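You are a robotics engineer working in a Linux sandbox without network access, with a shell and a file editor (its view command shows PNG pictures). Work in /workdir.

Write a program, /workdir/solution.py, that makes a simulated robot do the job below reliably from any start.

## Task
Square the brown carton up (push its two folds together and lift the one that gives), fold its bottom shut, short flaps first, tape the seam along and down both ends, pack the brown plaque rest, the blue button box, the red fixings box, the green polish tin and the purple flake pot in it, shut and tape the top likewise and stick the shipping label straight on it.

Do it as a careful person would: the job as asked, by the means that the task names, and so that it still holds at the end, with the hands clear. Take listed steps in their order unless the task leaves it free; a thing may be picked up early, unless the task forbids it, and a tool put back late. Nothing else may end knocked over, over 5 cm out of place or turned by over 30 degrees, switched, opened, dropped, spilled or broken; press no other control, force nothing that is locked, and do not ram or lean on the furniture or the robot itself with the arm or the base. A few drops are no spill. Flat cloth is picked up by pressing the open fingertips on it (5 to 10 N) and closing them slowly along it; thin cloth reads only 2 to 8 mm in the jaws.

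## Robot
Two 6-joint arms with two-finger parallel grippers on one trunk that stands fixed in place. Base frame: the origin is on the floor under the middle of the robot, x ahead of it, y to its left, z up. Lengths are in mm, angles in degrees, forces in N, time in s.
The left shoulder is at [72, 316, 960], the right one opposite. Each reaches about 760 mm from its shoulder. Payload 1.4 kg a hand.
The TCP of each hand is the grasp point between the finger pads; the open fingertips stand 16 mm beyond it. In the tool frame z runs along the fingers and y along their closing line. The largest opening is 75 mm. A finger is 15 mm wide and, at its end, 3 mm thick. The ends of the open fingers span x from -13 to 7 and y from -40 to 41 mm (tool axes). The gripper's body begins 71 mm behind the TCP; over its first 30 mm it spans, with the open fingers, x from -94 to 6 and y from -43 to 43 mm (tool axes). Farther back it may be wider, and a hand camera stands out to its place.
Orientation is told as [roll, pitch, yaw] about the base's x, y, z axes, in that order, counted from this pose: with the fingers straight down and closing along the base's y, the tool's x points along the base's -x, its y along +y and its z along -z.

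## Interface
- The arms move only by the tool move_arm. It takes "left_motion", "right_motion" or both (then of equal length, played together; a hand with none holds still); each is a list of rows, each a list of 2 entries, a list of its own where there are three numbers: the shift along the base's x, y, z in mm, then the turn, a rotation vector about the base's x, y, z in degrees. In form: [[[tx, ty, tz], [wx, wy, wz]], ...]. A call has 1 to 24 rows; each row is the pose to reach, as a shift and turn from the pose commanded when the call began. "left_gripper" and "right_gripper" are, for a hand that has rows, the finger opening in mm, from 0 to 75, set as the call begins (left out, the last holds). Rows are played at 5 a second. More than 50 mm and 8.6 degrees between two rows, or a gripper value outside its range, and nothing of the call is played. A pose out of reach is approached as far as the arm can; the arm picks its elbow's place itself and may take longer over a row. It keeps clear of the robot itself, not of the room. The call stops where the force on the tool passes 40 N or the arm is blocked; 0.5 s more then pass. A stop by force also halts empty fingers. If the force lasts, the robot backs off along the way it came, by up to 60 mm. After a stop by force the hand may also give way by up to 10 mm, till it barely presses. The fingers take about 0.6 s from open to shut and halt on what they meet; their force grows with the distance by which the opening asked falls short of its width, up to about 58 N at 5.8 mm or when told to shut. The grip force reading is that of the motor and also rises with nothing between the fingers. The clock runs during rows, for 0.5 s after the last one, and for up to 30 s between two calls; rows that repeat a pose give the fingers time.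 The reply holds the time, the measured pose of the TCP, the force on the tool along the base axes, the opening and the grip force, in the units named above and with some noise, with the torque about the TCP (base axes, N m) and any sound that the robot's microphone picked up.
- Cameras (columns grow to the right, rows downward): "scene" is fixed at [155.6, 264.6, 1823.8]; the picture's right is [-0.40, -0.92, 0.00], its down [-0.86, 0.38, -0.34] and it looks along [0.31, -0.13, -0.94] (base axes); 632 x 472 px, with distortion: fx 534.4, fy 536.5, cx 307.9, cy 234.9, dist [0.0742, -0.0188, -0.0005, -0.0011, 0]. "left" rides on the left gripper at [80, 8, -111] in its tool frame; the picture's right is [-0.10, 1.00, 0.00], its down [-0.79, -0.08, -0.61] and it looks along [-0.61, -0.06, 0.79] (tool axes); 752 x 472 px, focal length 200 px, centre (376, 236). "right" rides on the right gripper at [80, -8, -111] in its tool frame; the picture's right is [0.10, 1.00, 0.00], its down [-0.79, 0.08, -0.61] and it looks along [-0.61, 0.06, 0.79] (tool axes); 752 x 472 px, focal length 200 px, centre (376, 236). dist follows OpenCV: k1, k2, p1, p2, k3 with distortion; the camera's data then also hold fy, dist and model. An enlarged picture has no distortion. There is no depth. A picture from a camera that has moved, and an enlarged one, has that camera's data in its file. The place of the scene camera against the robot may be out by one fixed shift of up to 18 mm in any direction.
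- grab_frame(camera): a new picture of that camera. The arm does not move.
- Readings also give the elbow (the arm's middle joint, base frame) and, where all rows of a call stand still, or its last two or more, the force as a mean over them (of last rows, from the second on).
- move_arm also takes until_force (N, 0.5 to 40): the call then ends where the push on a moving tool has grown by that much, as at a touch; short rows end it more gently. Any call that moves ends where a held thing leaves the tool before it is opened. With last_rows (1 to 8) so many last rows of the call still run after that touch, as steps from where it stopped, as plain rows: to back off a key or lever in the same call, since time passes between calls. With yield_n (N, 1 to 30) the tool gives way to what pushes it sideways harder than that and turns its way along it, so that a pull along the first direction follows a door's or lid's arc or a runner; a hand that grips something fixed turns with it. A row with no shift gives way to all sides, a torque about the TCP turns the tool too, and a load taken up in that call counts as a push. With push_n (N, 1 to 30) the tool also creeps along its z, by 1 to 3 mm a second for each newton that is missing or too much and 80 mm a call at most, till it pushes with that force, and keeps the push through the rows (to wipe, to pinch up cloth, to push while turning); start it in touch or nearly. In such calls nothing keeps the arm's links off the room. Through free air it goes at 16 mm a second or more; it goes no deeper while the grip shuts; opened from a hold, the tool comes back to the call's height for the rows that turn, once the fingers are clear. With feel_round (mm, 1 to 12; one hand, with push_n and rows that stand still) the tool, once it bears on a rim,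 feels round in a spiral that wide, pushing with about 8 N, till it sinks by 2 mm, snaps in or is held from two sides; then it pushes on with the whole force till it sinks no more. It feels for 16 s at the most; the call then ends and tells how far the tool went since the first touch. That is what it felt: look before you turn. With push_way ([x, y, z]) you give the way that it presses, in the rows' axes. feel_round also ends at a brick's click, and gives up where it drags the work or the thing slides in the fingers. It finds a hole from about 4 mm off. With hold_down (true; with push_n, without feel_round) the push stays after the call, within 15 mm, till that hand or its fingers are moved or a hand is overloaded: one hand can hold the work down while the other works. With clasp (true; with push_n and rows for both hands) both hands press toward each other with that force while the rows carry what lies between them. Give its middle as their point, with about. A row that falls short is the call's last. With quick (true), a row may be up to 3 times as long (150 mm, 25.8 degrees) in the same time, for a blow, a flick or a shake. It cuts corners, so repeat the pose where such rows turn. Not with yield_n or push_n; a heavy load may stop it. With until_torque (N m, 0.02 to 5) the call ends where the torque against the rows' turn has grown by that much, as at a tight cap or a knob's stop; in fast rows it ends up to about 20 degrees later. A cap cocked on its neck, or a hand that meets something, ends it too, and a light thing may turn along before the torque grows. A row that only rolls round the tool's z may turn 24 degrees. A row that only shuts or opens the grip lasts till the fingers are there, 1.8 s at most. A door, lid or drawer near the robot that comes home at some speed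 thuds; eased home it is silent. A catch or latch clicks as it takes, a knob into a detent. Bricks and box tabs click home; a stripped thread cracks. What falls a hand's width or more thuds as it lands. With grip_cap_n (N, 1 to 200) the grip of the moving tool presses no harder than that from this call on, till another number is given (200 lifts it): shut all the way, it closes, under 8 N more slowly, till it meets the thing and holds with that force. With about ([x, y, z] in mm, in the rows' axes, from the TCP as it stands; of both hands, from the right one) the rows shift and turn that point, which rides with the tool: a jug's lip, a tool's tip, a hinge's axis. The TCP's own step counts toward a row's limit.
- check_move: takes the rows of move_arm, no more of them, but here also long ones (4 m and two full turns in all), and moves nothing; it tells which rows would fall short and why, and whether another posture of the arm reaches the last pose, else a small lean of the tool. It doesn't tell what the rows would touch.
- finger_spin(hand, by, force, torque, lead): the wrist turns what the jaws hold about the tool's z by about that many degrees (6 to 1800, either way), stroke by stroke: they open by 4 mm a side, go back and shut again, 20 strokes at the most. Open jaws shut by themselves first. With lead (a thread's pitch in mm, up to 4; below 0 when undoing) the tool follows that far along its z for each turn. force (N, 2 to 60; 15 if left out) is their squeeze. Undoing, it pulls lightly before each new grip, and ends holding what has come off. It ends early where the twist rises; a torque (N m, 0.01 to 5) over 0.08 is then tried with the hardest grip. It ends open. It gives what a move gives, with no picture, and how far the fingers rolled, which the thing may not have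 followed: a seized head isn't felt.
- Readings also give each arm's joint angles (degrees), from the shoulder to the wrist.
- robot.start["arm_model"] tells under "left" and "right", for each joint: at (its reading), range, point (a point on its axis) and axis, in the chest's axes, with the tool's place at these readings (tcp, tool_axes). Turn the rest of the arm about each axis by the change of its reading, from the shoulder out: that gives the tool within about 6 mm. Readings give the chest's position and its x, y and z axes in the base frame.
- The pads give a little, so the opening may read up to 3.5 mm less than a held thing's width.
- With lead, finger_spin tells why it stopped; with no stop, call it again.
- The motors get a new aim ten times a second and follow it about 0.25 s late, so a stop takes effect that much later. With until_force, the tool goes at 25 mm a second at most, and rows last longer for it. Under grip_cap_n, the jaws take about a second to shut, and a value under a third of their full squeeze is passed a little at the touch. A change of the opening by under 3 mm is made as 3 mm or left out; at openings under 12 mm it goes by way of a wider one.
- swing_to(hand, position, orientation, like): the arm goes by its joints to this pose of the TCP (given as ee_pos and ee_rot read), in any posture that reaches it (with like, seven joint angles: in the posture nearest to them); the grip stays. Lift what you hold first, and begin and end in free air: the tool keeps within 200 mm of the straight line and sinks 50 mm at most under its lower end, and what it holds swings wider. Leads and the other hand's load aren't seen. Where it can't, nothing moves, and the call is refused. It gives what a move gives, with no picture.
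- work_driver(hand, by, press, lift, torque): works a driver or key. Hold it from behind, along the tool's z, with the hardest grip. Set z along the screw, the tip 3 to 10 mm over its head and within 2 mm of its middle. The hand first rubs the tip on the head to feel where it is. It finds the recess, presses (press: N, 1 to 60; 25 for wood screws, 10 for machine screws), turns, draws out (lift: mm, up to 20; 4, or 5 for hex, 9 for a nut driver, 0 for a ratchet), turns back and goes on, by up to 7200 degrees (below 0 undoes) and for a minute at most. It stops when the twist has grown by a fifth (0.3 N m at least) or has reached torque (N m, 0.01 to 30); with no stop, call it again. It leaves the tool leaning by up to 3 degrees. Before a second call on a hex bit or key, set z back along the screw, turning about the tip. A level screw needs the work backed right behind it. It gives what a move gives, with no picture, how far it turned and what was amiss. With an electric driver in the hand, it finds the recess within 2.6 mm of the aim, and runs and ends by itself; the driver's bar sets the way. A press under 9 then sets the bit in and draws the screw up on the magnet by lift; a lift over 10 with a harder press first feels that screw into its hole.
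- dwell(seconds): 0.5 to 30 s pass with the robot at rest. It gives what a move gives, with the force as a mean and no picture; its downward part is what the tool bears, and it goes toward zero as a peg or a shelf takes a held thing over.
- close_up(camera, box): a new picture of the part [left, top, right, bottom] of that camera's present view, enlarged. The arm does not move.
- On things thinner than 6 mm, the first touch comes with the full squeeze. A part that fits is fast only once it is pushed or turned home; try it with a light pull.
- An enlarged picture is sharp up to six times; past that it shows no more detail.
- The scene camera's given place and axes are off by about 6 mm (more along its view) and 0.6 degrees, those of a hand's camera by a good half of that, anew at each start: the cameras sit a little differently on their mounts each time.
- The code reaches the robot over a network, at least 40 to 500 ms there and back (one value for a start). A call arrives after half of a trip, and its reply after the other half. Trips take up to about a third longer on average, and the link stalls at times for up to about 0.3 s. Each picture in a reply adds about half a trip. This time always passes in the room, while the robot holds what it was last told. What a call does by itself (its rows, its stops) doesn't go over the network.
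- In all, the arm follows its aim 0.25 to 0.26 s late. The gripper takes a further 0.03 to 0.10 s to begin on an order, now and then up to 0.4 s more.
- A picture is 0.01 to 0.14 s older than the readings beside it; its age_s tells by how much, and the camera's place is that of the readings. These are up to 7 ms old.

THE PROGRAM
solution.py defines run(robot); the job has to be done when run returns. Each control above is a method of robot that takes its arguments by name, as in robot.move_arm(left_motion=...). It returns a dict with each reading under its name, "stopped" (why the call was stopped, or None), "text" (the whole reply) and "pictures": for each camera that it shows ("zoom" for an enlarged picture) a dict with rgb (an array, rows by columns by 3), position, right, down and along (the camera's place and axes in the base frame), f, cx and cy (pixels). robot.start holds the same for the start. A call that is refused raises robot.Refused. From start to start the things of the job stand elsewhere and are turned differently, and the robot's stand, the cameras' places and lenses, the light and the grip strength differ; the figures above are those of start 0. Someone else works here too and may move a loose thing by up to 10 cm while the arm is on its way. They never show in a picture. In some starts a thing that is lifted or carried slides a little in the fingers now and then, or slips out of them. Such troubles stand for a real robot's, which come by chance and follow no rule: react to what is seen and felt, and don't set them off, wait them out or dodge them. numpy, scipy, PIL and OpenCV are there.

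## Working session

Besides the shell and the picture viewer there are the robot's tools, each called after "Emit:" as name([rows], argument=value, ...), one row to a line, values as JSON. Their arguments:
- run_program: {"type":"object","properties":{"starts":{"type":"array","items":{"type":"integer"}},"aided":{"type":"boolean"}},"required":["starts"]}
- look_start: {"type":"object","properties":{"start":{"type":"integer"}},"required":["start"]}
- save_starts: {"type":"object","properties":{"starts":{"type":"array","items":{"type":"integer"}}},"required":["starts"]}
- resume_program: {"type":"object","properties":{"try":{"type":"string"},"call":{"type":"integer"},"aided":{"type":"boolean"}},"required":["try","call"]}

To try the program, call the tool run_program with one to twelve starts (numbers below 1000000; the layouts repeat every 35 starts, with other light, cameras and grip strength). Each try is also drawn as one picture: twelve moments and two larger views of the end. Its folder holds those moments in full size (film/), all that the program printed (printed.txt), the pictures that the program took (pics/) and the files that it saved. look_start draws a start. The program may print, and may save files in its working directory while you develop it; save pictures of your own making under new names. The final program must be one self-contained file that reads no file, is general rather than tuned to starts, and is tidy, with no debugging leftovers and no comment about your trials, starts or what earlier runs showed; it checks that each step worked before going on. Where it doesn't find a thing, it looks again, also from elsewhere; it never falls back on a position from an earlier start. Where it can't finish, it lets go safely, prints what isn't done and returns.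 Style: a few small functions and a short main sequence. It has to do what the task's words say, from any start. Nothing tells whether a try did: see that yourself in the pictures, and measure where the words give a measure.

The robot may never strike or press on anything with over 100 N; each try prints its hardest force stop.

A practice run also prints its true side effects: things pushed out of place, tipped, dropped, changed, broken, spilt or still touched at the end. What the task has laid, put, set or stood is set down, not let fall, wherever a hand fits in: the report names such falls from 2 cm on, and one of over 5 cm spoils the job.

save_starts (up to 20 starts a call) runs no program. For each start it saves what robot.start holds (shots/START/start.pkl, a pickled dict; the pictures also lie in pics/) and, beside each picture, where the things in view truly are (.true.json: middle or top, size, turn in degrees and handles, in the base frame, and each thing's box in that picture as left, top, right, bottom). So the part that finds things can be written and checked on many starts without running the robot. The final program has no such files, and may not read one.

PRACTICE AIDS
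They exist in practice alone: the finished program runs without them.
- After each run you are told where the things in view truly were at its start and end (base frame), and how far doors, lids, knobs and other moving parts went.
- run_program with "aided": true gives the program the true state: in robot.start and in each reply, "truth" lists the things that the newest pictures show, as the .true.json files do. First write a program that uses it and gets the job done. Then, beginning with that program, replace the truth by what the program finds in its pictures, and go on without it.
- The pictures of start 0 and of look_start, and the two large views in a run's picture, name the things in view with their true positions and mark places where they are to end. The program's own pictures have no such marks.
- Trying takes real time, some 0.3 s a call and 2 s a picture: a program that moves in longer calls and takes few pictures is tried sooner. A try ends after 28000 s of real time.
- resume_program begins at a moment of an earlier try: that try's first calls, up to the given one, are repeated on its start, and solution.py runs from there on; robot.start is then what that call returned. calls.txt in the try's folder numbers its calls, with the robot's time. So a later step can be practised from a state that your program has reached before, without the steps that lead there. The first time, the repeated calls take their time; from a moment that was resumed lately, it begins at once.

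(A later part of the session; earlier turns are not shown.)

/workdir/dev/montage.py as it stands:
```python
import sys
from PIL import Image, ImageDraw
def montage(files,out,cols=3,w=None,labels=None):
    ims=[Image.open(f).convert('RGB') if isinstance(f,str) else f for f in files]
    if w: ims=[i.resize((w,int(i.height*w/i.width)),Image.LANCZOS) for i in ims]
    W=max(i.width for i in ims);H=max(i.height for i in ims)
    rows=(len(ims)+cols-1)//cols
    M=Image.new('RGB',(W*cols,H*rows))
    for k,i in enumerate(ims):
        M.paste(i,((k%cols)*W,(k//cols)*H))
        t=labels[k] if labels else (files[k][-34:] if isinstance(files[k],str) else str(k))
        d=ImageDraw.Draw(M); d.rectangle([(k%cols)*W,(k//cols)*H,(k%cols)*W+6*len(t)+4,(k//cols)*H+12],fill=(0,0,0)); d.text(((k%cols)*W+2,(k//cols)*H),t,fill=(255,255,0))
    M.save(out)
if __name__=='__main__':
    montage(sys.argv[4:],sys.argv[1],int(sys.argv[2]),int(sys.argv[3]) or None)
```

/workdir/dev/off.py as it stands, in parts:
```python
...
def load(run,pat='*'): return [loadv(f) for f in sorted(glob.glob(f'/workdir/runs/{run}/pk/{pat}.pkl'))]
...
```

```bash
cd /workdir; cat dev/src/1_core.py
```

```text
"""Erects, tapes, packs and labels a carton with two light arms.

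Units are mm, degrees and N. Places are in the base frame, with heights counted from the table top.
"""
from collections import namedtuple
from contextlib import contextmanager, suppress
from functools import cached_property

import cv2
import numpy as np
from scipy.optimize import least_squares
from scipy.sparse import coo_matrix
from scipy.sparse.csgraph import connected_components
from scipy.spatial.transform import Rotation

X, Y, Z = np.eye(3)
ZERO = np.zeros(3)
SIDE = {"left": 1, "right": -1}
CAMERAS = ("scene", *SIDE)
DOWN = np.diag([-1.0, 1.0, -1.0])
TIP, TIP_EDGE = 16 * Z, 16 * Z + 7 * X
MOST_ROWS = 24


class Failed(Exception):
    """A step did not work."""


class Stopped(Failed):
    """An arm ran into something."""


# ---------------------------------------------------------------- geometry

def vec(*values):
    return np.array(values, float)


def unit(v):
    return v / np.linalg.norm(v, axis=-1, keepdims=True)


def cos(angle):
    return np.cos(np.radians(angle))


def sin(angle):
    return np.sin(np.radians(angle))


def turn(rotation_vector):
    return Rotation.from_rotvec(rotation_vector, degrees=True).as_matrix()


def turn_of(matrix):
    return Rotation.from_matrix(matrix).as_rotvec(degrees=True)


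def wrap(angle, period=360):
    return (angle + period / 2) % period - period / 2


class Place(namedtuple("Place", "x y yaw")):
    """Where a thing stands on the table."""

    @property
    def axes(self):
        return turn(self.yaw * Z)

    def at(self, x=0, y=0, z=0):
        return vec(self.x, self.y, 0) + self.axes @ vec(x, y, z)

    def local(self, points):
        return (points - self.at()) @ self.axes

    def outer(self, points):
        return points @ self.axes.T + self.at()

    def moved(self, x=0, y=0, yaw=0):
        return Place(*self.at(x, y)[:2], self.yaw + yaw)

    def aim(self, point, axes, force=ZERO, at=TIP):
        return Aim(self.at(*point), self.axes @ axes, self.axes @ force, at)

    def near(self, other, distance, angle=180):
        return np.linalg.norm(self.at() - other.at()) <= distance and abs(wrap(self.yaw - other.yaw)) <= angle

    def covers(self, other, length, width):
        """Whether the other place lies in a rectangle round this one."""
        x, y, _ = self.local(other.at())
        return abs(x) < length / 2 and abs(y) < width / 2


# ---------------------------------------------------------------- arm model

WRIST_TO_TCP = vec(44, 0, 166.3)
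SHOULDER, UPPER_ARM, FOREARM, WRIST, ELBOW_BEND = 20, 264, 252.25, 74, 13.765
JOINT_LOW, JOINT_HIGH = vec(-146, -86, 25, -86, 5, -116), vec(171, 116, 173, 86, 175, 116)
JOINT_ROOM = vec(2, 2, 19, 3, 4, 3), vec(2, 2, 2, 3, 4, 3)
JOINT_STIFFNESS = vec(110, 110, 110, 17, 17, 14) * np.radians(1000)


class Aim(namedtuple("Aim", "point axes force at", defaults=(ZERO, TIP))):
    """The tool's point `at` is to be at `point` and to push there with `force`."""

    def shifted(self, shift):
        return self._replace(point=self.point + shift)


Load = namedtuple("Load", "home width weight middle", defaults=(0, ZERO))


def pointing(yaw=0, tilt=0, lean=0):
    """Tool axes: the fingers tilt from straight down toward `yaw`, and lean to the left of that."""
    return turn(yaw * Z) @ turn(lean * X) @ turn(-tilt * Y) @ DOWN


def chain(hand, q):
    """TCP, tool axes, and a point and the direction of each joint's axis."""
    s = SIDE[hand]
    out = vec(cos(q[0]), -s * sin(q[0]), 0)
    across = vec(-out[1], out[0], 0)
    pitch = q[1] + q[2] + q[3]
    links = [vec(60, 300 * s, 960), SHOULDER * out]
    for length, angle in ((UPPER_ARM, q[1]), (FOREARM, q[1] + q[2] - ELBOW_BEND), (WRIST, pitch), (0, 0)):
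        links.append(length * (out * sin(angle) + Z * cos(angle)))
    points = np.cumsum(links, axis=0)
    normal, ahead = out * cos(pitch) - Z * sin(pitch), out * sin(pitch) + Z * cos(pitch)
    z = ahead * sin(q[4]) - s * across * cos(q[4])
    y = across * sin(q[4]) + s * ahead * cos(q[4])
    c, r = cos(q[5]), -s * sin(q[5])
    tool = np.column_stack([c * normal + r * y, c * y - r * normal, z])
    directions = np.array([-s * Z, across, across, across, -s * normal, -s * z])
    return points[-1] + tool @ WRIST_TO_TCP, tool, points, directions


def forward(hand, q):
    return chain(hand, q)[:2]


def inverse(hand, tcp, tool):
    """The joint angles, elbow up, that give this pose."""
    s = SIDE[hand]
    wrist = tcp - tool @ WRIST_TO_TCP - vec(60, 300 * s, 960)
    azimuth = np.degrees(np.arctan2(wrist[1], wrist[0]))
    pitch, lean, roll = Rotation.from_matrix(turn(-azimuth * Z) @ tool).as_euler("YXZ", degrees=True)
    pitch = wrap(pitch - 150) + 150
    out, up = np.hypot(*wrist[:2]) - SHOULDER - WRIST * sin(pitch), wrist[2] - WRIST * cos(pitch)
    elbow = (out ** 2 + up ** 2 - UPPER_ARM ** 2 - FOREARM ** 2) / (2 * UPPER_ARM * FOREARM)
    elbow = np.degrees(np.arccos(np.clip(elbow, -1, 1)))
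    lift = np.degrees(np.arctan2(out, up) - np.arctan2(FOREARM * sin(elbow), UPPER_ARM + FOREARM * cos(elbow)))
    elbow += ELBOW_BEND
    return vec(-s * azimuth, lift, elbow, pitch - lift - elbow, 90 - s * lean, -s * roll)


def torques(hand, q, force, at):
    tcp, tool, points, directions = chain(hand, q)
    return (np.cross(tcp + tool @ at - points, force) * directions).sum(1)


def sag(hand, q):
    """Play and bending of the joints under the hand's weight."""
    lever = torques(hand, q, -Z, vec(-44, 0, -130))
    return vec(0, 0, 0, .2, .3, 0) * np.tanh(lever / 15) + vec(0, .3, .2, 0, 0, 0) * lever / 300


# ---------------------------------------------------------------- cameras

class View:
    """A picture with its camera's data."""
    joints, opening = None, 0

    def __init__(self, camera, picture):
        self.camera, self.rgb = camera, np.asarray(picture["rgb"], np.uint8)
        self.focal = vec(picture["f"], picture.get("fy", picture["f"]))
        self.centre = vec(picture["cx"], picture["cy"]) - .5
        self.lens = vec(*picture.get("dist", [0] * 5))
        self.size = vec(*self.rgb.shape[1::-1])
        self.eye = vec(*picture["position"])
        self.axes = Rotation.from_matrix(np.column_stack([picture[k] for k in ("right", "down", "along")])).as_matrix()

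    def pixels(self, points):
        d = (points - self.eye) @ self.axes
        depth = np.maximum(d[..., 2], 1e-3)
        x, y = d[..., 0] / depth, d[..., 1] / depth
        if self.lens.any():
            k1, k2, p1, p2, k3 = self.lens
            r = np.minimum(x * x + y * y, 1.5)
            gain = 1 + r * (k1 + r * (k2 + r * k3))
            x, y = x * gain + 2 * p1 * x * y + p2 * (r + 2 * x * x), y * gain + 2 * p2 * x * y + p1 * (r + 2 * y * y)
        return np.clip(np.stack([x, y], -1) * self.focal + self.centre, -1e4, 1e4).astype(np.float32)

    @cached_property
    def edges(self):
        """Direction (as a doubled angle) and local distinctness of edges."""
        tones = blurred(np.sqrt(np.float32(self.rgb)), 1)
        down, right = np.gradient(tones - .6 * tones.mean(2, keepdims=True), axis=(0, 1))
        energy = (right ** 2 + down ** 2).sum(2)
        field = np.dstack([(right ** 2 - down ** 2).sum(2), 2 * (right * down).sum(2)])
        return field / (blurred(energy, 3) + 4 * np.median(energy) + 1e-4)[..., None]

    def blank(self, points):
        """Greys out the part of the picture that a thing with these corners takes up."""
        self.rgb = cv2.fillConvexPoly(self.rgb.copy(), cv2.convexHull(np.int32(self.pixels(points))), (128, 128, 128))

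    def shows(self, pixels):
        """Which pixels lie in the picture and are not hidden by the camera's own hand."""
        u, v = pixels[..., 0], pixels[..., 1]
        shown = (u >= 1) & (v >= 1) & (u <= self.size[0] - 2) & (v <= self.size[1] - 2)
        if self.camera in SIDE:
            x, y = abs(u - self.centre[0]) / self.focal[0] - self.opening / 290, (v - self.centre[1]) / self.focal[1]
            shown &= (y < -.15) | (x > .17 + .7 * y) | (x < -.02) & (y < .33)
        return shown


def blurred(image, sigma):
    return cv2.GaussianBlur(image, (0, 0), max(sigma, .7))


def sample(image, pixels):
    return cv2.remap(image, pixels, None, cv2.INTER_LINEAR, borderMode=cv2.BORDER_REPLICATE)


# ---------------------------------------------------------------- the robot, with its errors taken out

class Rig:
    """Moves the hands to true aims: it allows for joint offsets and sag, and pushes by the joints' stiffness."""

    def __init__(self, robot):
        self.robot, self.reply, self.heard = robot, robot.start, ""
        self.table = 740 * Z
        self.errors = {"left": np.zeros(12), "right": np.zeros(12), "scene": np.zeros(6)}
        self.load = {}
        self.wide = {camera: View(camera, picture) for camera, picture in robot.start["pictures"].items()}
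        self.mount = {}
        for hand in SIDE:
            tcp, tool = self.read_pose(hand)
            self.mount[hand] = tool.T @ (self.wide[hand].eye - tcp), tool.T @ self.wide[hand].axes
        self.joints, self.sent, self.aim, self.adrift = {}, {}, {}, set()
        self.take_over()

    def call(self, control, **arguments):
        try:
            reply = getattr(self.robot, control)(**arguments)
        except self.robot.Refused as refusal:
            raise Stopped(f"{control} was refused: {refusal}")
        if "left_ee_pos" in reply:
            self.reply = reply
        self.heard += " ".join(line for line in reply.get("text", "").split("\n") if "heard" in line)
        return reply

    def listen(self):
        """The sounds since this was last asked."""
        heard, self.heard = self.heard, ""
        return heard

    def read_pose(self, hand):
        tool = Rotation.from_euler("xyz", self.reply[hand + "_ee_rot"], degrees=True).as_matrix() @ DOWN
        return vec(*self.reply[hand + "_ee_pos"]), tool

    def read_joints(self, hand):
        return np.delete(self.reply[hand + "_joint angles"], 2)

    def width(self, hand):
        return self.reply[hand + "_width"]

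    def holds(self, hand):
        return hand in self.load and abs(self.width(hand) - self.load[hand].width) < 7

    def true_pose(self, hand, q):
        tcp, tool = forward(hand, q + self.errors[hand][:6] + sag(hand, q))
        return tcp - self.table, tool

    def where(self, hand, at=TIP):
        tcp, tool = self.true_pose(hand, self.read_joints(hand))
        return tcp + tool @ at

    def lag(self, hand):
        return self.aim[hand].point - self.where(hand, self.aim[hand].at)

    def span(self):
        return np.linalg.norm(self.where("left") - self.where("right"))

    def posture(self, hand, q):
        tcp, tool = self.true_pose(hand, q)
        return Aim(tcp + tool @ TIP, tool)

    def take_over(self):
        """Goes on from where the arms are."""
        for hand in SIDE:
            self.joints[hand], self.sent[hand] = self.read_joints(hand), self.read_pose(hand)
            self.aim[hand] = self.posture(hand, self.joints[hand])
            self.adrift.add(hand)

    def room(self, hand, aim):
        """How far the joints stay from their limits at this aim."""
        q = inverse(hand, aim.point + self.table - aim.axes @ aim.at, aim.axes) - self.errors[hand][:6]
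        return min((q - JOINT_LOW - JOINT_ROOM[0]).min(), (JOINT_HIGH - JOINT_ROOM[1] - q).min())

    def solve(self, hand, aim):
        """The joint command for an aim. Out of reach, the tool leans and the point is kept."""
        point, offset = aim.point + self.table, self.errors[hand][:6]
        low, high = JOINT_LOW + JOINT_ROOM[0] + offset, JOINT_HIGH - JOINT_ROOM[1] + offset

        def miss(q):
            tcp, tool = forward(hand, q)
            return np.r_[tcp + tool @ aim.at - point, .3 * turn_of(tool @ aim.axes.T)]

        q = inverse(hand, point - aim.axes @ aim.at, aim.axes)
        if (q < low).any() or (q > high).any():
            q = least_squares(miss, np.clip(q, low + 1, high - 1), bounds=(low, high), ftol=1e-4).x
        torque = torques(hand, q, aim.force, aim.at)
        if self.holds(hand):
            torque += torques(hand, q, self.load[hand].weight * Z, self.load[hand].middle)
        return np.clip(q - offset - sag(hand, q) + torque / JOINT_STIFFNESS, JOINT_LOW, JOINT_HIGH)

    def play(self, paths, grip=None, rest=0, **options):
        """Runs through lists of joint commands, of one length for both hands."""
        rows = {hand: [] for hand in paths}
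        for goals in zip(*paths.values()):
            count = 1
            while True:
                leg = {hand: [forward(hand, q) for q in np.linspace(self.joints[hand], goal, count + 1)]
                       for hand, goal in zip(paths, goals)}
                longest = max(stride(a, b, 44, 8) for poses in leg.values() for a, b in zip(poses, poses[1:]))
                if longest <= 1:
                    break
                count = int(np.ceil(count * longest))
            for hand, goal in zip(paths, goals):
                rows[hand] += leg[hand][1:]
                self.joints[hand] = goal
        rows = {hand: poses + poses[-1:] * rest for hand, poses in rows.items()}
        for first in range(0, max(map(len, rows.values())), MOST_ROWS):
            arguments = dict(options)
            for hand in rows:
                (tcp, tool), part = self.sent[hand], rows[hand][first:first + MOST_ROWS]
                arguments[hand + "_motion"] = [[(p - tcp).tolist(), turn_of(r @ tool.T).tolist()] for p, r in part]
                if grip is not None and first == 0:
                    arguments[hand + "_gripper"] = float(grip)
                self.sent[hand] = part[-1]
            self.check(self.call("move_arm", **arguments))

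    def check(self, reply):
        if reply["stopped"] or "out of reach" in reply["text"] and not self.adrift:
            self.take_over()
            raise Stopped(reply["stopped"] or "a pose is out of reach")

    def move(self, left=(), right=(), step=40, **options):
        """Moves along straight lines through each hand's aims, by at most `step` a row."""
        ways = {hand: way for hand, way in zip(SIDE, (left, right)) if way}
        paths = {hand: [] for hand in ways}
        for i in range(max(map(len, ways.values()))):
            legs = {}
            for hand, way in ways.items():
                old, new = self.aim[hand], way[min(i, len(way) - 1)]
                legs[hand] = old.shifted(old.axes @ (new.at - old.at)), new
                self.aim[hand] = new
            count = max(1, int(np.ceil(max(stride(*leg, step, 7) for leg in legs.values()))))
            for hand, leg in legs.items():
                paths[hand] += [self.solve(hand, between(*leg, (k + 1) / count)) for k in range(count)]
        self.play(paths, **options)

    def both(self, aim, stages, **options):
        """Moves both hands through aim(hand, *stage)."""
        self.move(*([aim(hand, *stage) for stage in stages] for hand in SIDE), **options)

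    def swing(self, grip=None, rest=0, **aims):
        """Goes through free air by the joints."""
        self.aim.update(aims)
        self.play({hand: [self.solve(hand, aim)] for hand, aim in aims.items()}, grip, rest)
        for hand in sorted(self.adrift.intersection(aims)):
            self.settle(hand)

    def grip(self, hand, opening, force=200):
        self.load.pop(hand, None)
        self.move(**{hand: [self.aim[hand]]}, grip=min(opening, 75), grip_cap_n=force, rest=4)

    def take(self, hand, load, force=200):
        """Shuts the fingers and tells whether they hold the load."""
        self.grip(hand, 0, force)
        self.load[hand] = load
        return self.holds(hand)

    def put_back(self, hand):
        """Sets down what the hand holds, along an arc that lays it level if its heavy end has sunk."""
        if self.holds(hand):
            home, width, _, middle = self.load[hand]
            arc = (200, .7), (110, .55), (60, .2), (25, .05), (2, 0)
            way = [home.shifted(up * Z + share * home.axes @ middle) for up, share in arc]
            self.swing(**{hand: way[0]})
            self.move(**{hand: way[1:]}, step=12)
            del self.load[hand]
            self.move(**{hand: [home]}, rest=1)
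            self.grip(hand, width + 33)
            self.move(**{hand: [home.shifted(170 * Z)]})

    def wait(self, seconds):
        self.call("dwell", seconds=seconds)

    def shifted(self, hand, *shifts):
        return [self.aim[hand].shifted(shift)._replace(force=ZERO) for shift in shifts]

    def settle(self, hand):
        """After a stop, makes the commanded pose known again by an absolute move on the spot."""
        self.adrift.remove(hand)
        tcp, tool = self.sent[hand] = forward(hand, self.joints[hand])
        angles = Rotation.from_matrix(tool @ DOWN).as_euler("xyz", degrees=True)
        self.check(self.call("swing_to", hand=hand, position=tcp.tolist(), orientation=angles.tolist(),
                             like=np.insert(self.joints[hand], 2, 0).tolist()))

    @contextmanager
    def backing_off(self):
        """Where an arm is stopped, both hands draw back, so that the step can be tried again."""
        try:
            yield
        except Stopped as stop:
            print(f"Backing off: {stop}")
            self.draw_back()

    def draw_back(self):
        for hand in reversed(SIDE):
            self.aim[hand] = self.posture(hand, self.read_joints(hand))
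            back = -50 * self.aim[hand].axes[:, 2]
            up = max(200 - self.aim[hand].point[2], 100 if self.holds(hand) else 55)
            self.move(**{hand: self.shifted(hand, back, back + up * Z)})

    def camera_pose(self, camera, q, errors):
        if camera == "scene":
            return self.wide[camera].eye + errors[:3] - self.table, turn(errors[3:]) @ self.wide[camera].axes
        tcp, tool = forward(camera, q + errors[:6] + sag(camera, q))
        eye, frame = self.mount[camera]
        return tcp + tool @ (eye + errors[6:9]) - self.table, tool @ turn(errors[9:]) @ frame

    def look(self, camera, points=None):
        """A new picture, enlarged to the part that holds these points."""
        q = self.read_joints(camera) if camera in SIDE else None
        eye, frame = self.camera_pose(camera, q, self.errors[camera])
        if points is None:
            view = View(camera, self.call("grab_frame", camera=camera)["pictures"][camera])
        else:
            wide, d = self.wide[camera], (points - eye) @ frame
            pixels = np.clip(d[:, :2] / np.maximum(d[:, 2:], 1) * wide.focal + wide.centre, 0, wide.size)
            half = wide.size * np.clip((np.ptp(pixels, axis=0) / wide.size).max(), 1 / 6, .98) / 2
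            middle = np.clip((pixels.min(0) + pixels.max(0)) / 2, half, wide.size - half)
            box = np.r_[middle - half, middle + half].astype(int).tolist()
            view = View(camera, self.call("close_up", camera=camera, box=box)["pictures"]["zoom"])
        view.eye, view.axes, view.joints, view.opening = eye, frame, q, self.reply.get(camera + "_width", 0)
        return view


def stride(a, b, distance, angle):
    """How many steps of this distance and angle lie between two poses."""
    return max(np.linalg.norm(b[0] - a[0]) / distance, np.linalg.norm(turn_of(b[1] @ a[1].T)) / angle)


def between(a, b, share):
    return Aim(a.point + share * (b.point - a.point), turn(share * turn_of(b.axes @ a.axes.T)) @ a.axes,
               a.force + share * (b.force - a.force), b.at)
```

```bash
cd /workdir; cat dev/src/9_main.py; cat dev/mk.py; ls dev; ls -d tries/* 2>/dev/null | tail -3; ls | head -30
```

```text
# ---------------------------------------------------------------- the job

STEPS = [("square the carton up", square_up),
         ("stand it bottom up", stand_bottom_up),
         ("shut and tape its bottom", shut_bottom),
         ("stand it upright", stand_upright),
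         ("pack it", pack),
         ("shut and tape its top", shut_top),
         ("label it", label)]


def let_go(rig):
    """Leaves the work: what is held is set down, and the hands go clear."""
    with suppress(Failed):
        rig.draw_back()
    for hand in SIDE:
        with suppress(Failed):
            rig.put_back(hand)
    with suppress(Failed):
        stand_back(rig)


def run(robot):
    rig, to_do = Rig(robot), list(STEPS)
    try:
        bench = take_stock(rig)
        while to_do:
            to_do[0][1](rig, bench)
            del to_do[0]
        print("The carton is packed, taped and labelled.")
    except Failed as failure:
        print(f"Giving up: {failure}. Not done: {', '.join(name for name, _ in to_do)}.")
        let_go(rig)
"""mk.py [harness file]: build solution.py (plus dev/lib.py for offline use)"""
import glob,sys
src=''.join(open(f).read() for f in sorted(glob.glob('/workdir/dev/src/*.py'))).rstrip()+'\n'
open('/workdir/dev/lib.py','w').write(src)
if len(sys.argv)>1: src+='\n\n'+open('/workdir/dev/harness.py').read()+'\n'+(sys.stdin.read() if sys.argv[1]=='-' else '')
open('/workdir/solution.py','w').write(src)
__pycache__
ba.py
br.py
c1.py
c2.py
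c3.py
c4.py
c5.py
c6.py
cal_0.pkl
cal_29.pkl
cal_7.pkl
design.py
dry.py
ed.py
fitshow.py
g1.py
g10.py
g11.py
g12.py
g2.py
g3.py
g4.py
g5.py
g6.py
g7.py
g8.py
g9.py
gb.py
gun.py
harness.py
hb.py
ib.py
ib2.py
k0.py
kin.py
lay.py
lib.py
mk.py
montage.py
moved.py
off.py
p1.py
p2.py
pb.py
pb2.py
ro.py
sb.py
sb2.py
sh.py
solution_096.py
sp.py
src
src_bak_066
src_bak_070
src_bak_072
src_bak_073
src_bak_075
src_bak_079
src_bak_086
src_bak_090
src_bak_092
src_bak_094
t.py
t1.py
t10.py
t2.py
t3.py
t4.py
t5.py
t6.py
t7.py
t8.py
t9.py
tabs.py
tp.py
v1.py
v2.py
v3.py
v4.py
vb.py
vis.py
vs.py
vx.py
wall.py
xlib.py
G
L
R
S
T
dev
pics
runs
shots
solution.py
start0
view
```

```bash
cd /workdir; cat dev/harness.py; cat dev/off.py; ls runs | tail -30; ls runs/096_start148; sed -n 205,240p runs/096_start148/calls.txt | cut -c1-200
```

```text
import sys,os,pickle,time,traceback,copy
np.set_printoptions(precision=1,suppress=True,linewidth=170)
sys.stdout=open('log.txt','w',buffering=1)
H=dict(n=0,truth={},fresh={},t0=time.time(),seen={})
_call=Rig.call; _look=Rig.look; _best=best_fit; _glimpse=glimpse
def call(s,c,**k):
    H['n']+=1; r=_call(s,c,**k); H['t']=s.reply.get('time',0)
    notes=[l[:170] for l in r.get('text','').split('\n') if not l.startswith(('left_','right_','time','chest')) and 'joints allow' not in l and 'stops so far' not in l] if c not in('grab_frame','close_up') else []
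    if notes: print('  NOTE',H['n'],notes)
    if c in('move_arm','dwell'): print('    .',H['n'],'t%.0f'%H['t'],[f.name+':%d'%f.lineno for f in traceback.extract_stack() if f.name not in('call','play','move','both','swing','grip','wait','roll','take')][-1],*['%s %s e%s F%s w%.0f'%(h[0],s.where(h,s.aim[h].at).round().astype(int),(s.where(h,s.aim[h].at)-s.aim[h].point).round().astype(int),np.round(s.reply[h+'_wrist_force']).astype(int),s.width(h)) for h in SIDE if h+'_motion' in k])
    if r.get('truth') and c in('grab_frame','close_up'): H['fresh']={x['name'].replace('brown carton ','').replace('brown carton','carton'):x for x in r['truth']}; H['truth'].update(H['fresh']); H['seen'].update(H['fresh'])
    if c=='move_arm' and H.get('film'): snap(s)
    if c=='move_arm' and H.get('gun') and 'right' in s.load: print('  GUN',s.look('right').n)
    return r
def cart(T):
    out=''
    for a,b in (('left wall','right wall'),('carton','back wall')):
        if a in T and b in T: out=' true %s'%((vec(*T[a]['centre'])+T[b]['centre'])/2).astype(int)
    if 'carton' in T: out+=' yaw %d tilt %d'%(T['carton']['yaw'],T['carton']['tilt'])
    return out+' '+' '.join('%s%d'%(''.join(w[0] for w in n.split()[:2]),x['now']) for n,x in sorted(T.items()) if 'now' in x and n not in('left wall','back wall') and (abs(x['now'])>=1 or 'wall' in n))
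def snap(rig,cam=None,at=None,r=None):
    f=H.get('film') or (0,(430,0,80),260,'scene',()); c=vec(*(at if at is not None else f[1])); r=r or f[2]
    v=rig.look(cam or f[3],c+r*vec(X,-X,Y,-Y)*(.75,1,0)); T=v.truth
    print('   snap',v.n,cart(T),*['| %s %s y%d t%d'%(n[:10],vec(*x['centre']).astype(int),x.get('yaw',0),x.get('tilt',0)) for n,x in T.items() if any(w in n for w in f[4]) and 'centre' in x]); return v
def film(n,at=(430,0,80),r=260,cam='scene',names=()):
    global MOST_ROWS
    MOST_ROWS=n or 24; H['film']=n and (n,at,r,cam,names)
def look(s,cam,points=None):
    v=_look(s,cam,points); v.n=H['n']; v.truth=H['fresh']; os.makedirs('pk',exist_ok=True)
    d=dict(v.__dict__); d['rgb']=cv2.imencode('.png',d['rgb'])[1]; pickle.dump(d,open('pk/%03d_%s.pkl'%(H['n'],cam),'wb')); return v
def glimpse(rig,*a,**k):
    L=sys._getframe(1).f_locals; H['name']=H.get('force') or L.get('name','label'); H['seen']={}; return _glimpse(rig,*a,**k)
def best_fit(views,shapes,guess,reach,twist):
    t=time.process_time(); R=_best(views,shapes,guess,reach,twist); r=(R[0],*R[1]); T=H['seen']; out=''
    pickle.dump(([v.n for v in views],shapes,tuple(guess),reach,twist,r[0],tuple(r[1]),r[2],H['name']),open('pk/%03d.fit'%H['n'],'wb'))
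    if H['name']=='carton' and T: out=cart(T)
    else: out=''.join(' true %s yaw %s tilt %s'%(x.get('centre'),x.get('yaw'),x.get('tilt')) for n,x in T.items() if H['name'] in n and 'feeder' not in n)
    print('SEE',H['n'],'t%.0f'%H['t'],H['name'],r[0],vec(*r[1]),'off',vec(*r[1])-guess,'s%.2f cpu%.0f'%(r[2],time.process_time()-t)+out); return R
Rig.call=call; Rig.look=look
def keep(rig,bench,label):
    H['rb']=rig,bench
    d={k:v for k,v in rig.__dict__.items() if k not in('robot','reply','wide')}; d['aim']={h:tuple(a) for h,a in rig.aim.items()}; d['wide']={c:v.__dict__ for c,v in rig.wide.items()}
    d['load']={h:(tuple(l[0]),)+tuple(l[1:]) for h,l in rig.load.items()}; d['obstacles']=getattr(bench,'obstacles',None); b={k:tuple(v) for k,v in bench.__dict__.items() if isinstance(v,Place)}
    pickle.dump((d,b,[tuple(p) for p in bench.items.values()],{k:v for k,v in rig.reply.items() if k!='pictures'}),open('state_%d.pkl'%H['n'],'wb')); print('==',H['n'],'t%.0f'%H['t'],'real %.0f'%(time.time()-H['t0']),label)
def resumed(robot,run,n):
    d,b,items,reply=pickle.load(open(f'/workdir/runs/{run}/state_{n}.pkl','rb')); rig=Rig.__new__(Rig); rig.__dict__=d; rig.robot=robot; rig.reply=reply; H['n']=n; H['t']=reply['time']
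    rig.aim={h:Aim(*a) for h,a in d['aim'].items()}; rig.load={h:Load(Aim(*l[0]),*l[1:]) for h,l in d['load'].items() if len(l)==4}
    for c,x in list(d['wide'].items()): rig.wide[c]=View.__new__(View); rig.wide[c].__dict__=x
    bench=Bench.__new__(Bench); bench.__dict__={k:Place(*v) for k,v in b.items()}; bench.items={i:Place(*p) for i,p in zip(ITEMS,items)}; bench.obstacles=d.pop('obstacles',None); bench.__dict__.setdefault('packing',bench.spot); H['rb']=rig,bench; return rig,bench
def kept(f):
    def g(rig,bench,*a,**k): keep(rig,bench,f.__name__); return f(rig,bench,*a,**k)
    return g
for _n in 'turn_over bring fold_short_flaps fold_long_flaps take_gun lay_gun_down take_item'.split(): globals()[_n]=kept(globals()[_n])
STEPS=[(a,kept(f)) for a,f in STEPS]
def rest_of(rig,bench,first,last=99):
    for _,f in STEPS[first:last]: f(rig,bench)
_let_go=let_go
def let_go(rig):
    print('EXC failed',['%s:%d'%(f.name,f.lineno) for f in traceback.extract_tb(sys.exc_info()[2])][-7:])
    if 'rb' in H: keep(*H['rb'],'failed')
    _let_go(rig)
main=run
def run(robot):
    try: main(robot)
    except BaseException as e: print('EXC',repr(e)[:300],['%s:%d'%(f.name,f.lineno) for f in traceback.extract_tb(e.__traceback__)][-7:])
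    if 'rb' in H: keep(*H['rb'],'end')

_ho=handle_edges; _it=is_taped; _st=still_there
def handle_edges(rig):
    m=_ho(rig); t=sys._getframe(1).f_locals.get('seated') if sys._getframe(1).f_code.co_name=='sits_firmly' else None
    print('  HANDLE',H['n'],'seat' if t is None else '%.2f'%(cv2.matchTemplate(m,t,cv2.TM_CCORR).max()/(t*t).sum()),H['fresh'].get('red tape gun',{}).get('tilt')); return m
def still_there(rig,hand,*a):
    L=sys._getframe(1).f_locals; H['force']=L['item'].name if 'item' in L else 'tape gun'; r=_st(rig,hand,*a); del H['force']; print('  STILL',H['n'],r); return r
def is_taped(*a): r=_it(*a); print('  TAPED',H['n'],r); return r
def midway(robot,run,state,n):
    rig,bench=resumed(robot,run,state); rig.reply=robot.start; H['n']=n; rig.take_over(); return rig,bench
_si=shows_inside
def shows_inside(rig,bench,item):
    H['force']=item.name; r=_si(rig,bench,item); del H['force']; print('  INSIDE',H['n'],r); return r
import sys,os,glob,pickle,time,types; sys.path.insert(0,'/workdir/dev')
import lib
from lib import *
from PIL import Image
from montage import montage
np.set_printoptions(precision=1,suppress=True,linewidth=170)
def loadv(f):
    v=View.__new__(View); v.__dict__=pickle.load(open(f,'rb')); v.rgb=cv2.imdecode(v.rgb,1); return v
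def load(run,pat='*'): return [loadv(f) for f in sorted(glob.glob(f'/workdir/runs/{run}/pk/{pat}.pkl'))]
def surveyed(run,fresh=False):
    d=f'/workdir/runs/{run}/'; rig=Rig(types.SimpleNamespace(start=pickle.load(open(d+'start.pkl','rb')))); V=load(run)[:26]
    if fresh or not os.path.exists(d+'ba.pkl'): P=adjust(rig,V); pickle.dump((rig.errors,P),open(d+'ba.pkl','wb'))
    rig.errors,P=pickle.load(open(d+'ba.pkl','rb'))
    for v in V: v.eye,v.axes=rig.camera_pose(v.camera,v.joints,rig.errors[v.camera])
    T={}
    for v in V: T.update(v.truth)
    return rig,V,P,T
def show(ims,cols,width=None,labels=None,name='m1'): montage([Image.fromarray(np.uint8(np.clip(i,0,255))).convert('RGB') for i in ims],f'/workdir/view/{name}.png',cols,width,labels or ['']*len(ims))
RUNS=['043_start%d'%s for s in (0,2,3,4,6,11,15,22,29,33)]
092_start96
092_start97
092_start98
092_start99
093_start104
094_start109
094_start112
094_start115
094_start116
094_start119
094_start124
094_start131
094_start132
094_start137
094_start138
094_start139
094_start140
095_start115
096_start141
096_start142
096_start143
096_start145
096_start146
096_start148
096_start149
096_start152
096_start153
096_start155
096_start156
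096_start157
calls.txt
film
film.png
pics
printed.txt
solution.py
205 527.7 s move_arm
206 530.9 s move_arm
207 531.2 s close_up
208 531.9 s close_up
209 532.5 s close_up
210 538.7 s move_arm
211 539.1 s close_up
212 541.9 s move_arm
213 542.3 s close_up
214 545.8 s move_arm
215 549.3 s move_arm
216 552.0 s move_arm
217 553.7 s move_arm
218 555.6 s move_arm
219 556.9 s move_arm
220 557.3 s close_up
221 559.4 s move_arm
222 559.8 s close_up
223 561.8 s move_arm
224 562.2 s close_up
225 565.9 s move_arm
226 567.0 s swing_to
227 568.1 s swing_to
228 568.5 s close_up
229 569.1 s close_up
230 569.8 s close_up
231 575.2 s move_arm
232 575.6 s close_up
233 577.6 s move_arm
234 578.0 s close_up
235 580.2 s move_arm
236 580.6 s close_up
237 582.9 s move_arm
238 584.7 s move_arm
239 587.6 s move_arm
```

```bash
cd /workdir; cat dev/src/2_calib.py; sed -n 1,110p dev/src/4_steps.py
```

```text
# ---------------------------------------------------------------- self-calibration

SURVEY = [(-25, 35, 70, 65, 55, 5), (-15, -15, 135, 25, 75, -90), (15, 15, 100, 60, 75, -95),
          (35, 15, 110, 55, 130, -105), (30, -15, 135, 10, 120, -100), (35, -10, 75, 60, 105, -95),
          (5, 20, 75, 75, 70, 35), (15, 35, 70, 70, 105, 80), (5, 25, 100, 55, 40, 95), (0, 15, 130, -25, 40, 100)]
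ARM_ERRORS = [2, .3, .3, 3, 3, 3] + [3] * 3 + [.3] * 3
SCENE_ERRORS = [15] * 3 + [1] * 3
FEATURE_PLANES = [(vec(800, 650, 17), -X, 1300, 620), (vec(870, 400, 310), -unit(vec(.53, 0, 1)), 900, 420)]


def features(view, corner, down, width, height):
    """SIFT features of the view as redrawn on a plane: place on it, descriptor, and ray in the camera."""
    pixels = view.pixels(corner - np.arange(width)[None, :, None] * Y + np.arange(height)[:, None, None] * down)
    grey = sample(cv2.cvtColor(view.rgb, cv2.COLOR_RGB2GRAY), pixels)
    a, b = np.gradient(pixels[::4, ::4], 4, axis=(0, 1))
    sharp = abs(a[..., 0] * b[..., 1] - a[..., 1] * b[..., 0]) > .2 * np.sqrt((a * a + b * b).sum(-1))
    mask = cv2.erode(np.uint8(sharp & view.shows(pixels[::4, ::4])), np.ones((5, 5)))
    sift = cv2.SIFT_create(contrastThreshold=.015, edgeThreshold=8)
    found = sift.detect(grey, cv2.resize(mask, (width, height)))
    keys = {(round(k.pt[0]), round(k.pt[1])): k for k in found if 2.5 < k.size < 16}.values()
    if len(keys) < 3:
        return None
    for key in keys:
        key.angle = 0
    keys, descriptors = sift.compute(grey, list(keys))
    spots = np.array([key.pt for key in keys]) - .25
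    return spots, descriptors, unit((corner - spots[:, :1] * Y + spots[:, 1:] * down - view.eye) @ view.axes)


def distances(a, b):
    return np.sqrt(np.maximum((a * a).sum(1)[:, None] + (b * b).sum(1) - 2 * a @ b.T, 0))


def matches(a, b):
    """Pairs of features that look alike and whose neighbours moved alike."""
    unlike = np.where(distances(a[0], b[0]) < 110, distances(a[1], b[1]), 1e4)
    partner, ranked = unlike.argmin(1), np.sort(unlike, axis=1)
    mutual = unlike.argmin(0)[partner] == np.arange(len(partner))
    own = np.flatnonzero(mutual & (ranked[:, 0] < np.minimum(.6 * ranked[:, 1], 200)))
    shift, apart = a[0][own] - b[0][partner[own]], distances(a[0][own], a[0][own])
    own = own[((distances(shift, shift) < 1.5 + .08 * apart) & (apart < 90)).sum(1) >= 3]
    return np.column_stack([own, partner[own]])


def sightings(views):
    """For features seen three times or more: index of the view, index of the feature, ray."""
    seen_in, rays, pairs = [], [], [np.zeros((0, 2), int)]
    for plane in FEATURE_PLANES:
        earlier = []
        for i, view in enumerate(views):
            found = features(view, *plane)
            if found:
                pairs += [matches(found, other) + (len(rays), first) for first, other in earlier]
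                earlier.append((len(rays), found))
                rays += list(found[2])
                seen_in += [i] * len(found[2])
    pairs = np.concatenate(pairs)
    if len(pairs) < 100:
        raise Failed("the cameras show too little to calibrate the arms")
    feature = connected_components(coo_matrix((np.ones(len(pairs)), pairs.T), (len(rays),) * 2), directed=False)[1]
    keep = np.bincount(feature)[feature] >= 3
    return np.array(seen_in)[keep], np.unique(feature[keep], return_inverse=True)[1], np.array(rays)[keep]


def sums(index, values):
    total = np.zeros((index.max() + 1,) + values.shape[1:])
    np.add.at(total, index, values)
    return total


def flattening(directions):
    return np.eye(3) - directions[:, :, None] * directions[:, None, :]


def triangulate(feature, eyes, rays, weight, tolerance):
    """Points nearest to their rays, with a robust weight for each ray."""
    for _ in range(3):
        pull = flattening(rays) * weight[:, None, None]
        points = np.linalg.solve(sums(feature, pull) + 1e-9 * np.eye(3), sums(feature, pull @ eyes[..., None]))[..., 0]
        reach = np.maximum(np.linalg.norm(points[feature] - eyes, axis=1), 100)
        miss = 1000 * np.linalg.norm(unit(points[feature] - eyes) - rays, axis=1)
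        weight = (1000 / reach / (1 + (miss / tolerance) ** 2)) ** 2
    return points, weight, reach, miss


def adjust(rig, views):
    """Bundle adjustment of joint offsets and camera mounts. Gives the well-seen feature points."""
    seen_in, feature, rays = sightings(views)
    spread = vec(*ARM_ERRORS * 2, *SCENE_ERRORS, *[.1] * 6 * len(views))
    columns = {"left": np.arange(12), "right": np.arange(12, 24), "scene": np.arange(24, 30)}
    state, weight = np.zeros(len(spread)), np.ones(len(rays))
    for tolerance in (40, 20, 10, 10, 5, 5, 3, 3, 3, 2, 2, 2):
        poses, slopes = [], np.zeros((len(views), 6, len(state)))
        for i, view in enumerate(views):
            shared, own = columns[view.camera], np.arange(6) + 30 + 6 * i
            errors = state[shared]
            errors[:6] += state[own] * (view.camera in SIDE)
            poses.append(rig.camera_pose(view.camera, view.joints, errors))
            for column, nudge in zip(shared, np.eye(len(shared)) / 100):
                eye, frame = rig.camera_pose(view.camera, view.joints, errors + nudge)
                slopes[i, :, column] = 100 * np.r_[eye - poses[i][0], np.radians(turn_of(frame @ poses[i][1].T))]
            slopes[i][:, own] = slopes[i][:, shared[:6]] * (view.camera in SIDE)
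        eyes, frames = (np.array(part)[seen_in] for part in zip(*poses))
        directions = (frames @ rays[..., None])[..., 0]
        points, weight, reach, miss = triangulate(feature, eyes, directions, weight, tolerance)
        towards = unit(points[feature] - eyes)
        by_point, root = flattening(towards), np.sqrt(weight)[:, None, None]
        by_pose = np.concatenate([-by_point, np.cross(np.eye(3), directions[:, None]) * reach[:, None, None]], 2)
        residual = (towards - directions) * reach[:, None]
        system = root * np.concatenate([by_pose @ slopes[seen_in], residual[..., None]], 2)
        stiffness = sums(feature, by_point * root ** 2) + 1e-9 * np.eye(3)
        system -= root * by_point @ np.linalg.solve(stiffness, sums(feature, root * by_point @ system))[feature]
        system = system.reshape(-1, len(state) + 1)
        normal = system.T @ system
        state -= np.linalg.solve(normal[:-1, :-1] + np.diag(spread ** -2), normal[:-1, -1] + state / spread ** 2)
    if np.median(miss) > 5:
        raise Failed("the pictures do not agree with the arms' readings")
    rig.errors = {camera: state[index] for camera, index in columns.items()}
    return points[np.linalg.inv(stiffness)[:, 2, 2] < 1]


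def survey(rig, roll=1):
    """Pictures of the table from many postures of both arms, the wrists rolling by this share of their range."""
    views = []
    for q in SURVEY:
        rig.swing(grip=0, rest=2, **{hand: rig.posture(hand, vec(*q[:5], roll * q[5])) for hand in SIDE})
        views += [rig.look(hand) for hand in SIDE]
    stand_back(rig)
    views += [rig.look(camera) for camera in ("left", "right", "scene")]
    return views + [rig.look("scene", np.array([(x, y + side, 0) for x in (300, 750) for side in (-200, 200)]))
                    for y in (-380, 0, 380)]


def watching(hand, y=0):
    return Aim(vec(330, y + 270 * SIDE[hand], 370), pointing(-52 * SIDE[hand], 43))


def stand_back(rig, y=0):
    rig.swing(rest=1, **{hand: watching(hand, y) for hand in SIDE})


# ---------------------------------------------------------------- the bench

AHEAD, ON_THE_LEFT, ON_THE_RIGHT = Place(450, 0, 0), Place(480, 400, 0), Place(470, -380, 0)


class Bench:
    """Where the things of the job were last seen, and where the carton is worked on."""

    def __init__(self, rig, views):
        def find(name, faces, region, reach, twist):
            for view in views:
                view.eye, view.axes = rig.camera_pose(view.camera, view.joints, rig.errors[view.camera])
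            place, score, _ = fit([overhead(views, faces[0][0][0, 2])], faces, region, reach, twist)
            if score < FAINT:
                raise Failed(f"the {name} is not to be seen")
            return place

        points = adjust(rig, views)
        self.carton = find("carton", FLAT_CARTON, AHEAD, 200, 40)
        x, y, z = self.carton.local(points).T
        rig.table = rig.table + (np.median(z[(abs(x) < 130) & (abs(y) < 200)]) - FLAT_HEIGHT) * Z
        self.board = find("packing board", PACKING_BOARD, ON_THE_RIGHT, 200, 20)
        self.gun = find("tape gun", GUN, self.board, 200, 40)
        self.label = find("label", label_shape(LABEL_HEIGHT), self.board, 150, 15)
        self.items = {item: find(item.name, item.shape(), ON_THE_LEFT, 320, item.twist) for item in ITEMS}
        among_items = Place(*np.mean(list(self.items.values()), 0)[:2], self.items[ITEMS[0]].yaw)
        self.order = find("order board", ORDER_BOARD, among_items, 40, 5)
        x, y, z = points.T
        free_to = np.percentile(np.r_[x[(x > 540) & (abs(y + 30) < 110) & (z > 40)], 900], 5)
        self.plan(find("table's edge", TABLE_EDGE, AHEAD.moved(-150), 140, 6).x, free_to)

    def plan(self, table_edge, free_to):
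        """Picks the carton's places, between the table's edge and whatever stands at the back."""
        edge = max(self.board.at(-170, 140)[1], self.board.at(170, 140)[1], self.gun.at(*ROLL)[1] + 52)
        goods = np.concatenate([rim(item.shape(), place) for item, place in self.items.items()])
        self.obstacles = np.r_[goods, rim(ORDER_BOARD, self.order), rim(PACKING_BOARD, self.board), rim(GUN, self.gun),
                               rim(TABLE_EDGE, Place(free_to - 15, 0, 0))]
        self.spot = Place(max(table_edge + 100, 415), max(edge + 220, min(goods[:, 1].min() - 240, 0)), 0)
        self.taping = Place(max(np.clip(free_to - 190, 425, 445), table_edge + 70), max(edge + 120, -45), -81)
        self.packing = self.spot._replace(x=min(self.spot.x, self.taping.x - 10))
        self.turning = self.spot._replace(y=max(self.spot.y, edge + 258))
        self.flat = max((Place(x, y, 0) for x in np.arange(max(table_edge + 60, 290), 530, 10)
                         for y in edge + np.arange(200, 270, 3)), key=self.ease_of_opening)

    def ease_of_opening(self, flat):
        """Room for the flat carton and for a finger beside each fold, less a little for lying off the spot."""
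        x, y, z = flat.local(self.obstacles).T
        carton = np.maximum(abs(x) - 130, abs(y) - 200)
        fingers = np.max([abs(y) - np.where(y > 0, 214 + z, 220 + .3 * z), -12 - x, x - 8 - z], axis=0)
        return min(carton.min(), fingers.min(), 14) - abs(vec(*flat) - self.spot) @ (.08, .02, .5)


def take_stock(rig):
    """Calibrates the arms and finds the things, if need be with more pictures from elsewhere."""
    views = survey(rig)
    with suppress(Failed):
        return Bench(rig, views)
    return Bench(rig, views + survey(rig, .6))


def see_carton(rig, bench, shapes, guess=None):
    """Finds the carton anew and tells which of the shapes it has."""
    stand_back(rig, bench.spot.y)
    state, bench.carton = locate(rig, "carton", shapes, guess or bench.carton)
    return state


# ---------------------------------------------------------------- squaring up

def finger(hand, lean, yaw=0):
    """Fingers that lean in from the hand's own side."""
    return pointing(yaw, 0, -SIDE[hand] * lean)


def drag_flat(rig, start, goal):
    """Sets two fingertips on the flat carton and drags it, aiming beyond the goal as the soft arms lag."""
    def press(hand, place, height, force=0):
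        return place.aim((0, 130 * SIDE[hand], height), pointing(-place.yaw, 4), -force * Z).shifted(-at_touch[hand])

    at_touch = dict.fromkeys(SIDE, ZERO)
    rig.both(press, [(start, 130), (start, 25)], grip=0)
    rig.both(press, [(start, 5)], step=8, rest=1)
    at_touch = {hand: rig.lag(hand) for hand in SIDE}
    beyond = Place(*(goal.at() + 16 * unit(goal.at() - start.at()))[:2], goal.yaw)
    rig.both(press, [(start, 5, 3), (beyond, 5, 3), (beyond, 5, 3), (goal, 12)], step=10)
    rig.both(press, [(goal, 130)])


def left_fold(base, shear, force=0):
    """The left finger as a stop beside the left fold, with the walls opened by `shear`."""
    y, z = np.interp(shear, (45, 75, 110), (122, 117, 135)), np.interp(shear, (45, 75), (1, 30))
    return base.aim((0, y, z), finger("left", np.interp(shear, (70, 110), (28, 50))), -force * Y)


def prise(rig, base):
    """Pushes the two folds together and lifts the right one as it gives. `base` is the wall on the table."""
    def at_fold(hand, shear, force=0, away=0, up=0):
        along, out = vec(0, -cos(shear), sin(shear)), vec(0, -sin(shear), -cos(shear))
        fold, share = WIDTH * along - LENGTH / 2 * Y, np.interp(shear, (30, 90), (0, 1))
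        point = fold + (1 - share) * vec(0, -5, -6) + share * (6 * out - 16 * along + 3 * Z)
        aim = base.aim(point, finger("right", np.interp(shear, (20, 90), (0, 15))), force * unit(122 * Y - fold))
        aim = aim if hand == "right" else left_fold(base, min(shear, 52), force)
        return aim.shifted(vec(0, SIDE[hand] * away, felt_table[hand] + up))

    felt_table = dict.fromkeys(SIDE, 0)
    rig.both(at_fold, [(2, 0, 11, 120), (2, 0, 11, 30)], grip=0)
    rig.both(at_fold, [(2, 0, 11, -8)], step=8, rest=1)
    felt_table = {hand: min(rig.where(hand)[2] - 1, 5) for hand in SIDE}
    touch, squeeze = [(2, 0, 11), *np.linspace((2, 0), (3.5, 10), 5)], [*np.linspace((4, 13), (6, 24), 5), (8, 25)]
    for stages, least_span in ((touch, 393), (squeeze, 380)):
```

```bash
cd /workdir; ls runs | grep -E 'start73$'; ls runs/096_start148/pics | tail -40; cat runs/096_start148/printed.txt; tail -25 runs/096_start148/calls.txt; grep -nE 'purple|thud|EXC|Giving' runs/*_start73/log.txt | tail -20 | cut -c1-220
```

```text
090_start73
228_zoom.json
228_zoom.png
229_zoom.json
229_zoom.png
230_zoom.json
230_zoom.png
236_zoom.json
236_zoom.png
237_zoom.json
237_zoom.png
238_zoom.json
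238_zoom.png
243_zoom.json
243_zoom.png
244_zoom.json
244_zoom.png
245_zoom.json
245_zoom.png
248_zoom.json
248_zoom.png
250_zoom.json
250_zoom.png
257_zoom.json
257_zoom.png
259_zoom.json
259_zoom.png
261_zoom.json
261_zoom.png
266_zoom.json
266_zoom.png
267_zoom.json
267_zoom.png
268_zoom.json
268_zoom.png
270_zoom.json
270_zoom.png
272_zoom.json
272_zoom.png
274_zoom.json
274_zoom.png
Backing off: stopped in row 6 (left hand): the held thing left the tool; the commanded pose is now the measured one
Giving up: the purple flake pot is not to be seen. Not done: pack it, shut and tape its top, label it.
215 549.3 s move_arm
216 552.0 s move_arm
217 553.7 s move_arm
218 555.6 s move_arm
219 556.9 s move_arm
220 557.3 s close_up
221 559.4 s move_arm
222 559.8 s close_up
223 561.8 s move_arm
224 562.2 s close_up
225 565.9 s move_arm
226 567.0 s swing_to
227 568.1 s swing_to
228 568.5 s close_up
229 569.1 s close_up
230 569.8 s close_up
231 575.2 s move_arm
232 575.6 s close_up
233 577.6 s move_arm
234 578.0 s close_up
235 580.2 s move_arm
236 580.6 s close_up
237 582.9 s move_arm
238 584.7 s move_arm
239 587.6 s move_armgrep: runs/*_start73/log.txt: No such file or directory
```

```bash
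cd /workdir; ls runs/090_start73/pics | grep png | tail -16 | tr '\n' ' '; cat runs/090_start73/printed.txt; cd dev; cat sp.py; python - <<E
import json,glob
for r,lo in (('090_start73',0),('096_start148',0)):
    for f in sorted(glob.glob(f'/workdir/runs/{r}/pics/*.json'))[-11:]:
        j=json.load(open(f)); print(r,f[-13:-5],[round(x) for x in j['position']],round(j['f']))
E
```

```text
273_zoom.png 284_zoom.png 286_zoom.png 287_zoom.png 288_zoom.png 291_zoom.png 293_zoom.png 301_zoom.png 303_zoom.png 305_zoom.png 309_zoom.png 310_zoom.png 311_zoom.png 314_zoom.png 316_zoom.png 318_zoom.png Backing off: stopped in row 8 (left hand): the held thing left the tool; the commanded pose is now the measured one
Giving up: the purple flake pot is not to be seen. Not done: pack it, shut and tape its top, label it.
import sys,glob
from PIL import Image
from montage import montage
run,cols,w,a,b=sys.argv[1],*map(int,sys.argv[2:6])
F=[f for f in sorted(glob.glob(f'/workdir/runs/{run}/pics/*.png')) if a<=int(f.split('/')[-1][:3])<=b]
montage([Image.open(f).convert('RGB') for f in F],'/workdir/view/m1.png',cols,w,[f.split('/')[-1][:3] for f in F])
090_start73 291_zoom [367, 368, 1037] 560
090_start73 293_zoom [437, 386, 941] 942
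090_start73 301_zoom [410, 256, 1144] 906
090_start73 303_zoom [377, 259, 1184] 868
090_start73 305_zoom [428, 263, 1177] 450
090_start73 309_zoom [124, -710, 1579] 1105
090_start73 310_zoom [246, 369, 1149] 464
090_start73 311_zoom [254, -410, 1149] 460
090_start73 314_zoom [398, 140, 988] 729
090_start73 316_zoom [371, 139, 1033] 562
090_start73 318_zoom [438, 138, 1059] 371
096_start148 248_zoom [370, 373, 1037] 544
096_start148 250_zoom [426, 386, 932] 933
096_start148 257_zoom [387, 407, 1143] 1201
096_start148 259_zoom [354, 406, 1181] 927
096_start148 261_zoom [410, 404, 1174] 308
096_start148 266_zoom [438, -714, 1557] 1072
096_start148 267_zoom [264, 406, 1149] 459
096_start148 268_zoom [240, -374, 1146] 462
096_start148 270_zoom [371, 376, 1035] 548
096_start148 272_zoom [341, 376, 1083] 468
096_start148 274_zoom [407, 373, 1102] 509
```

```bash
cd /workdir/dev; python sp.py 090_start73 3 560 301 318
```

```text
(no output)
```

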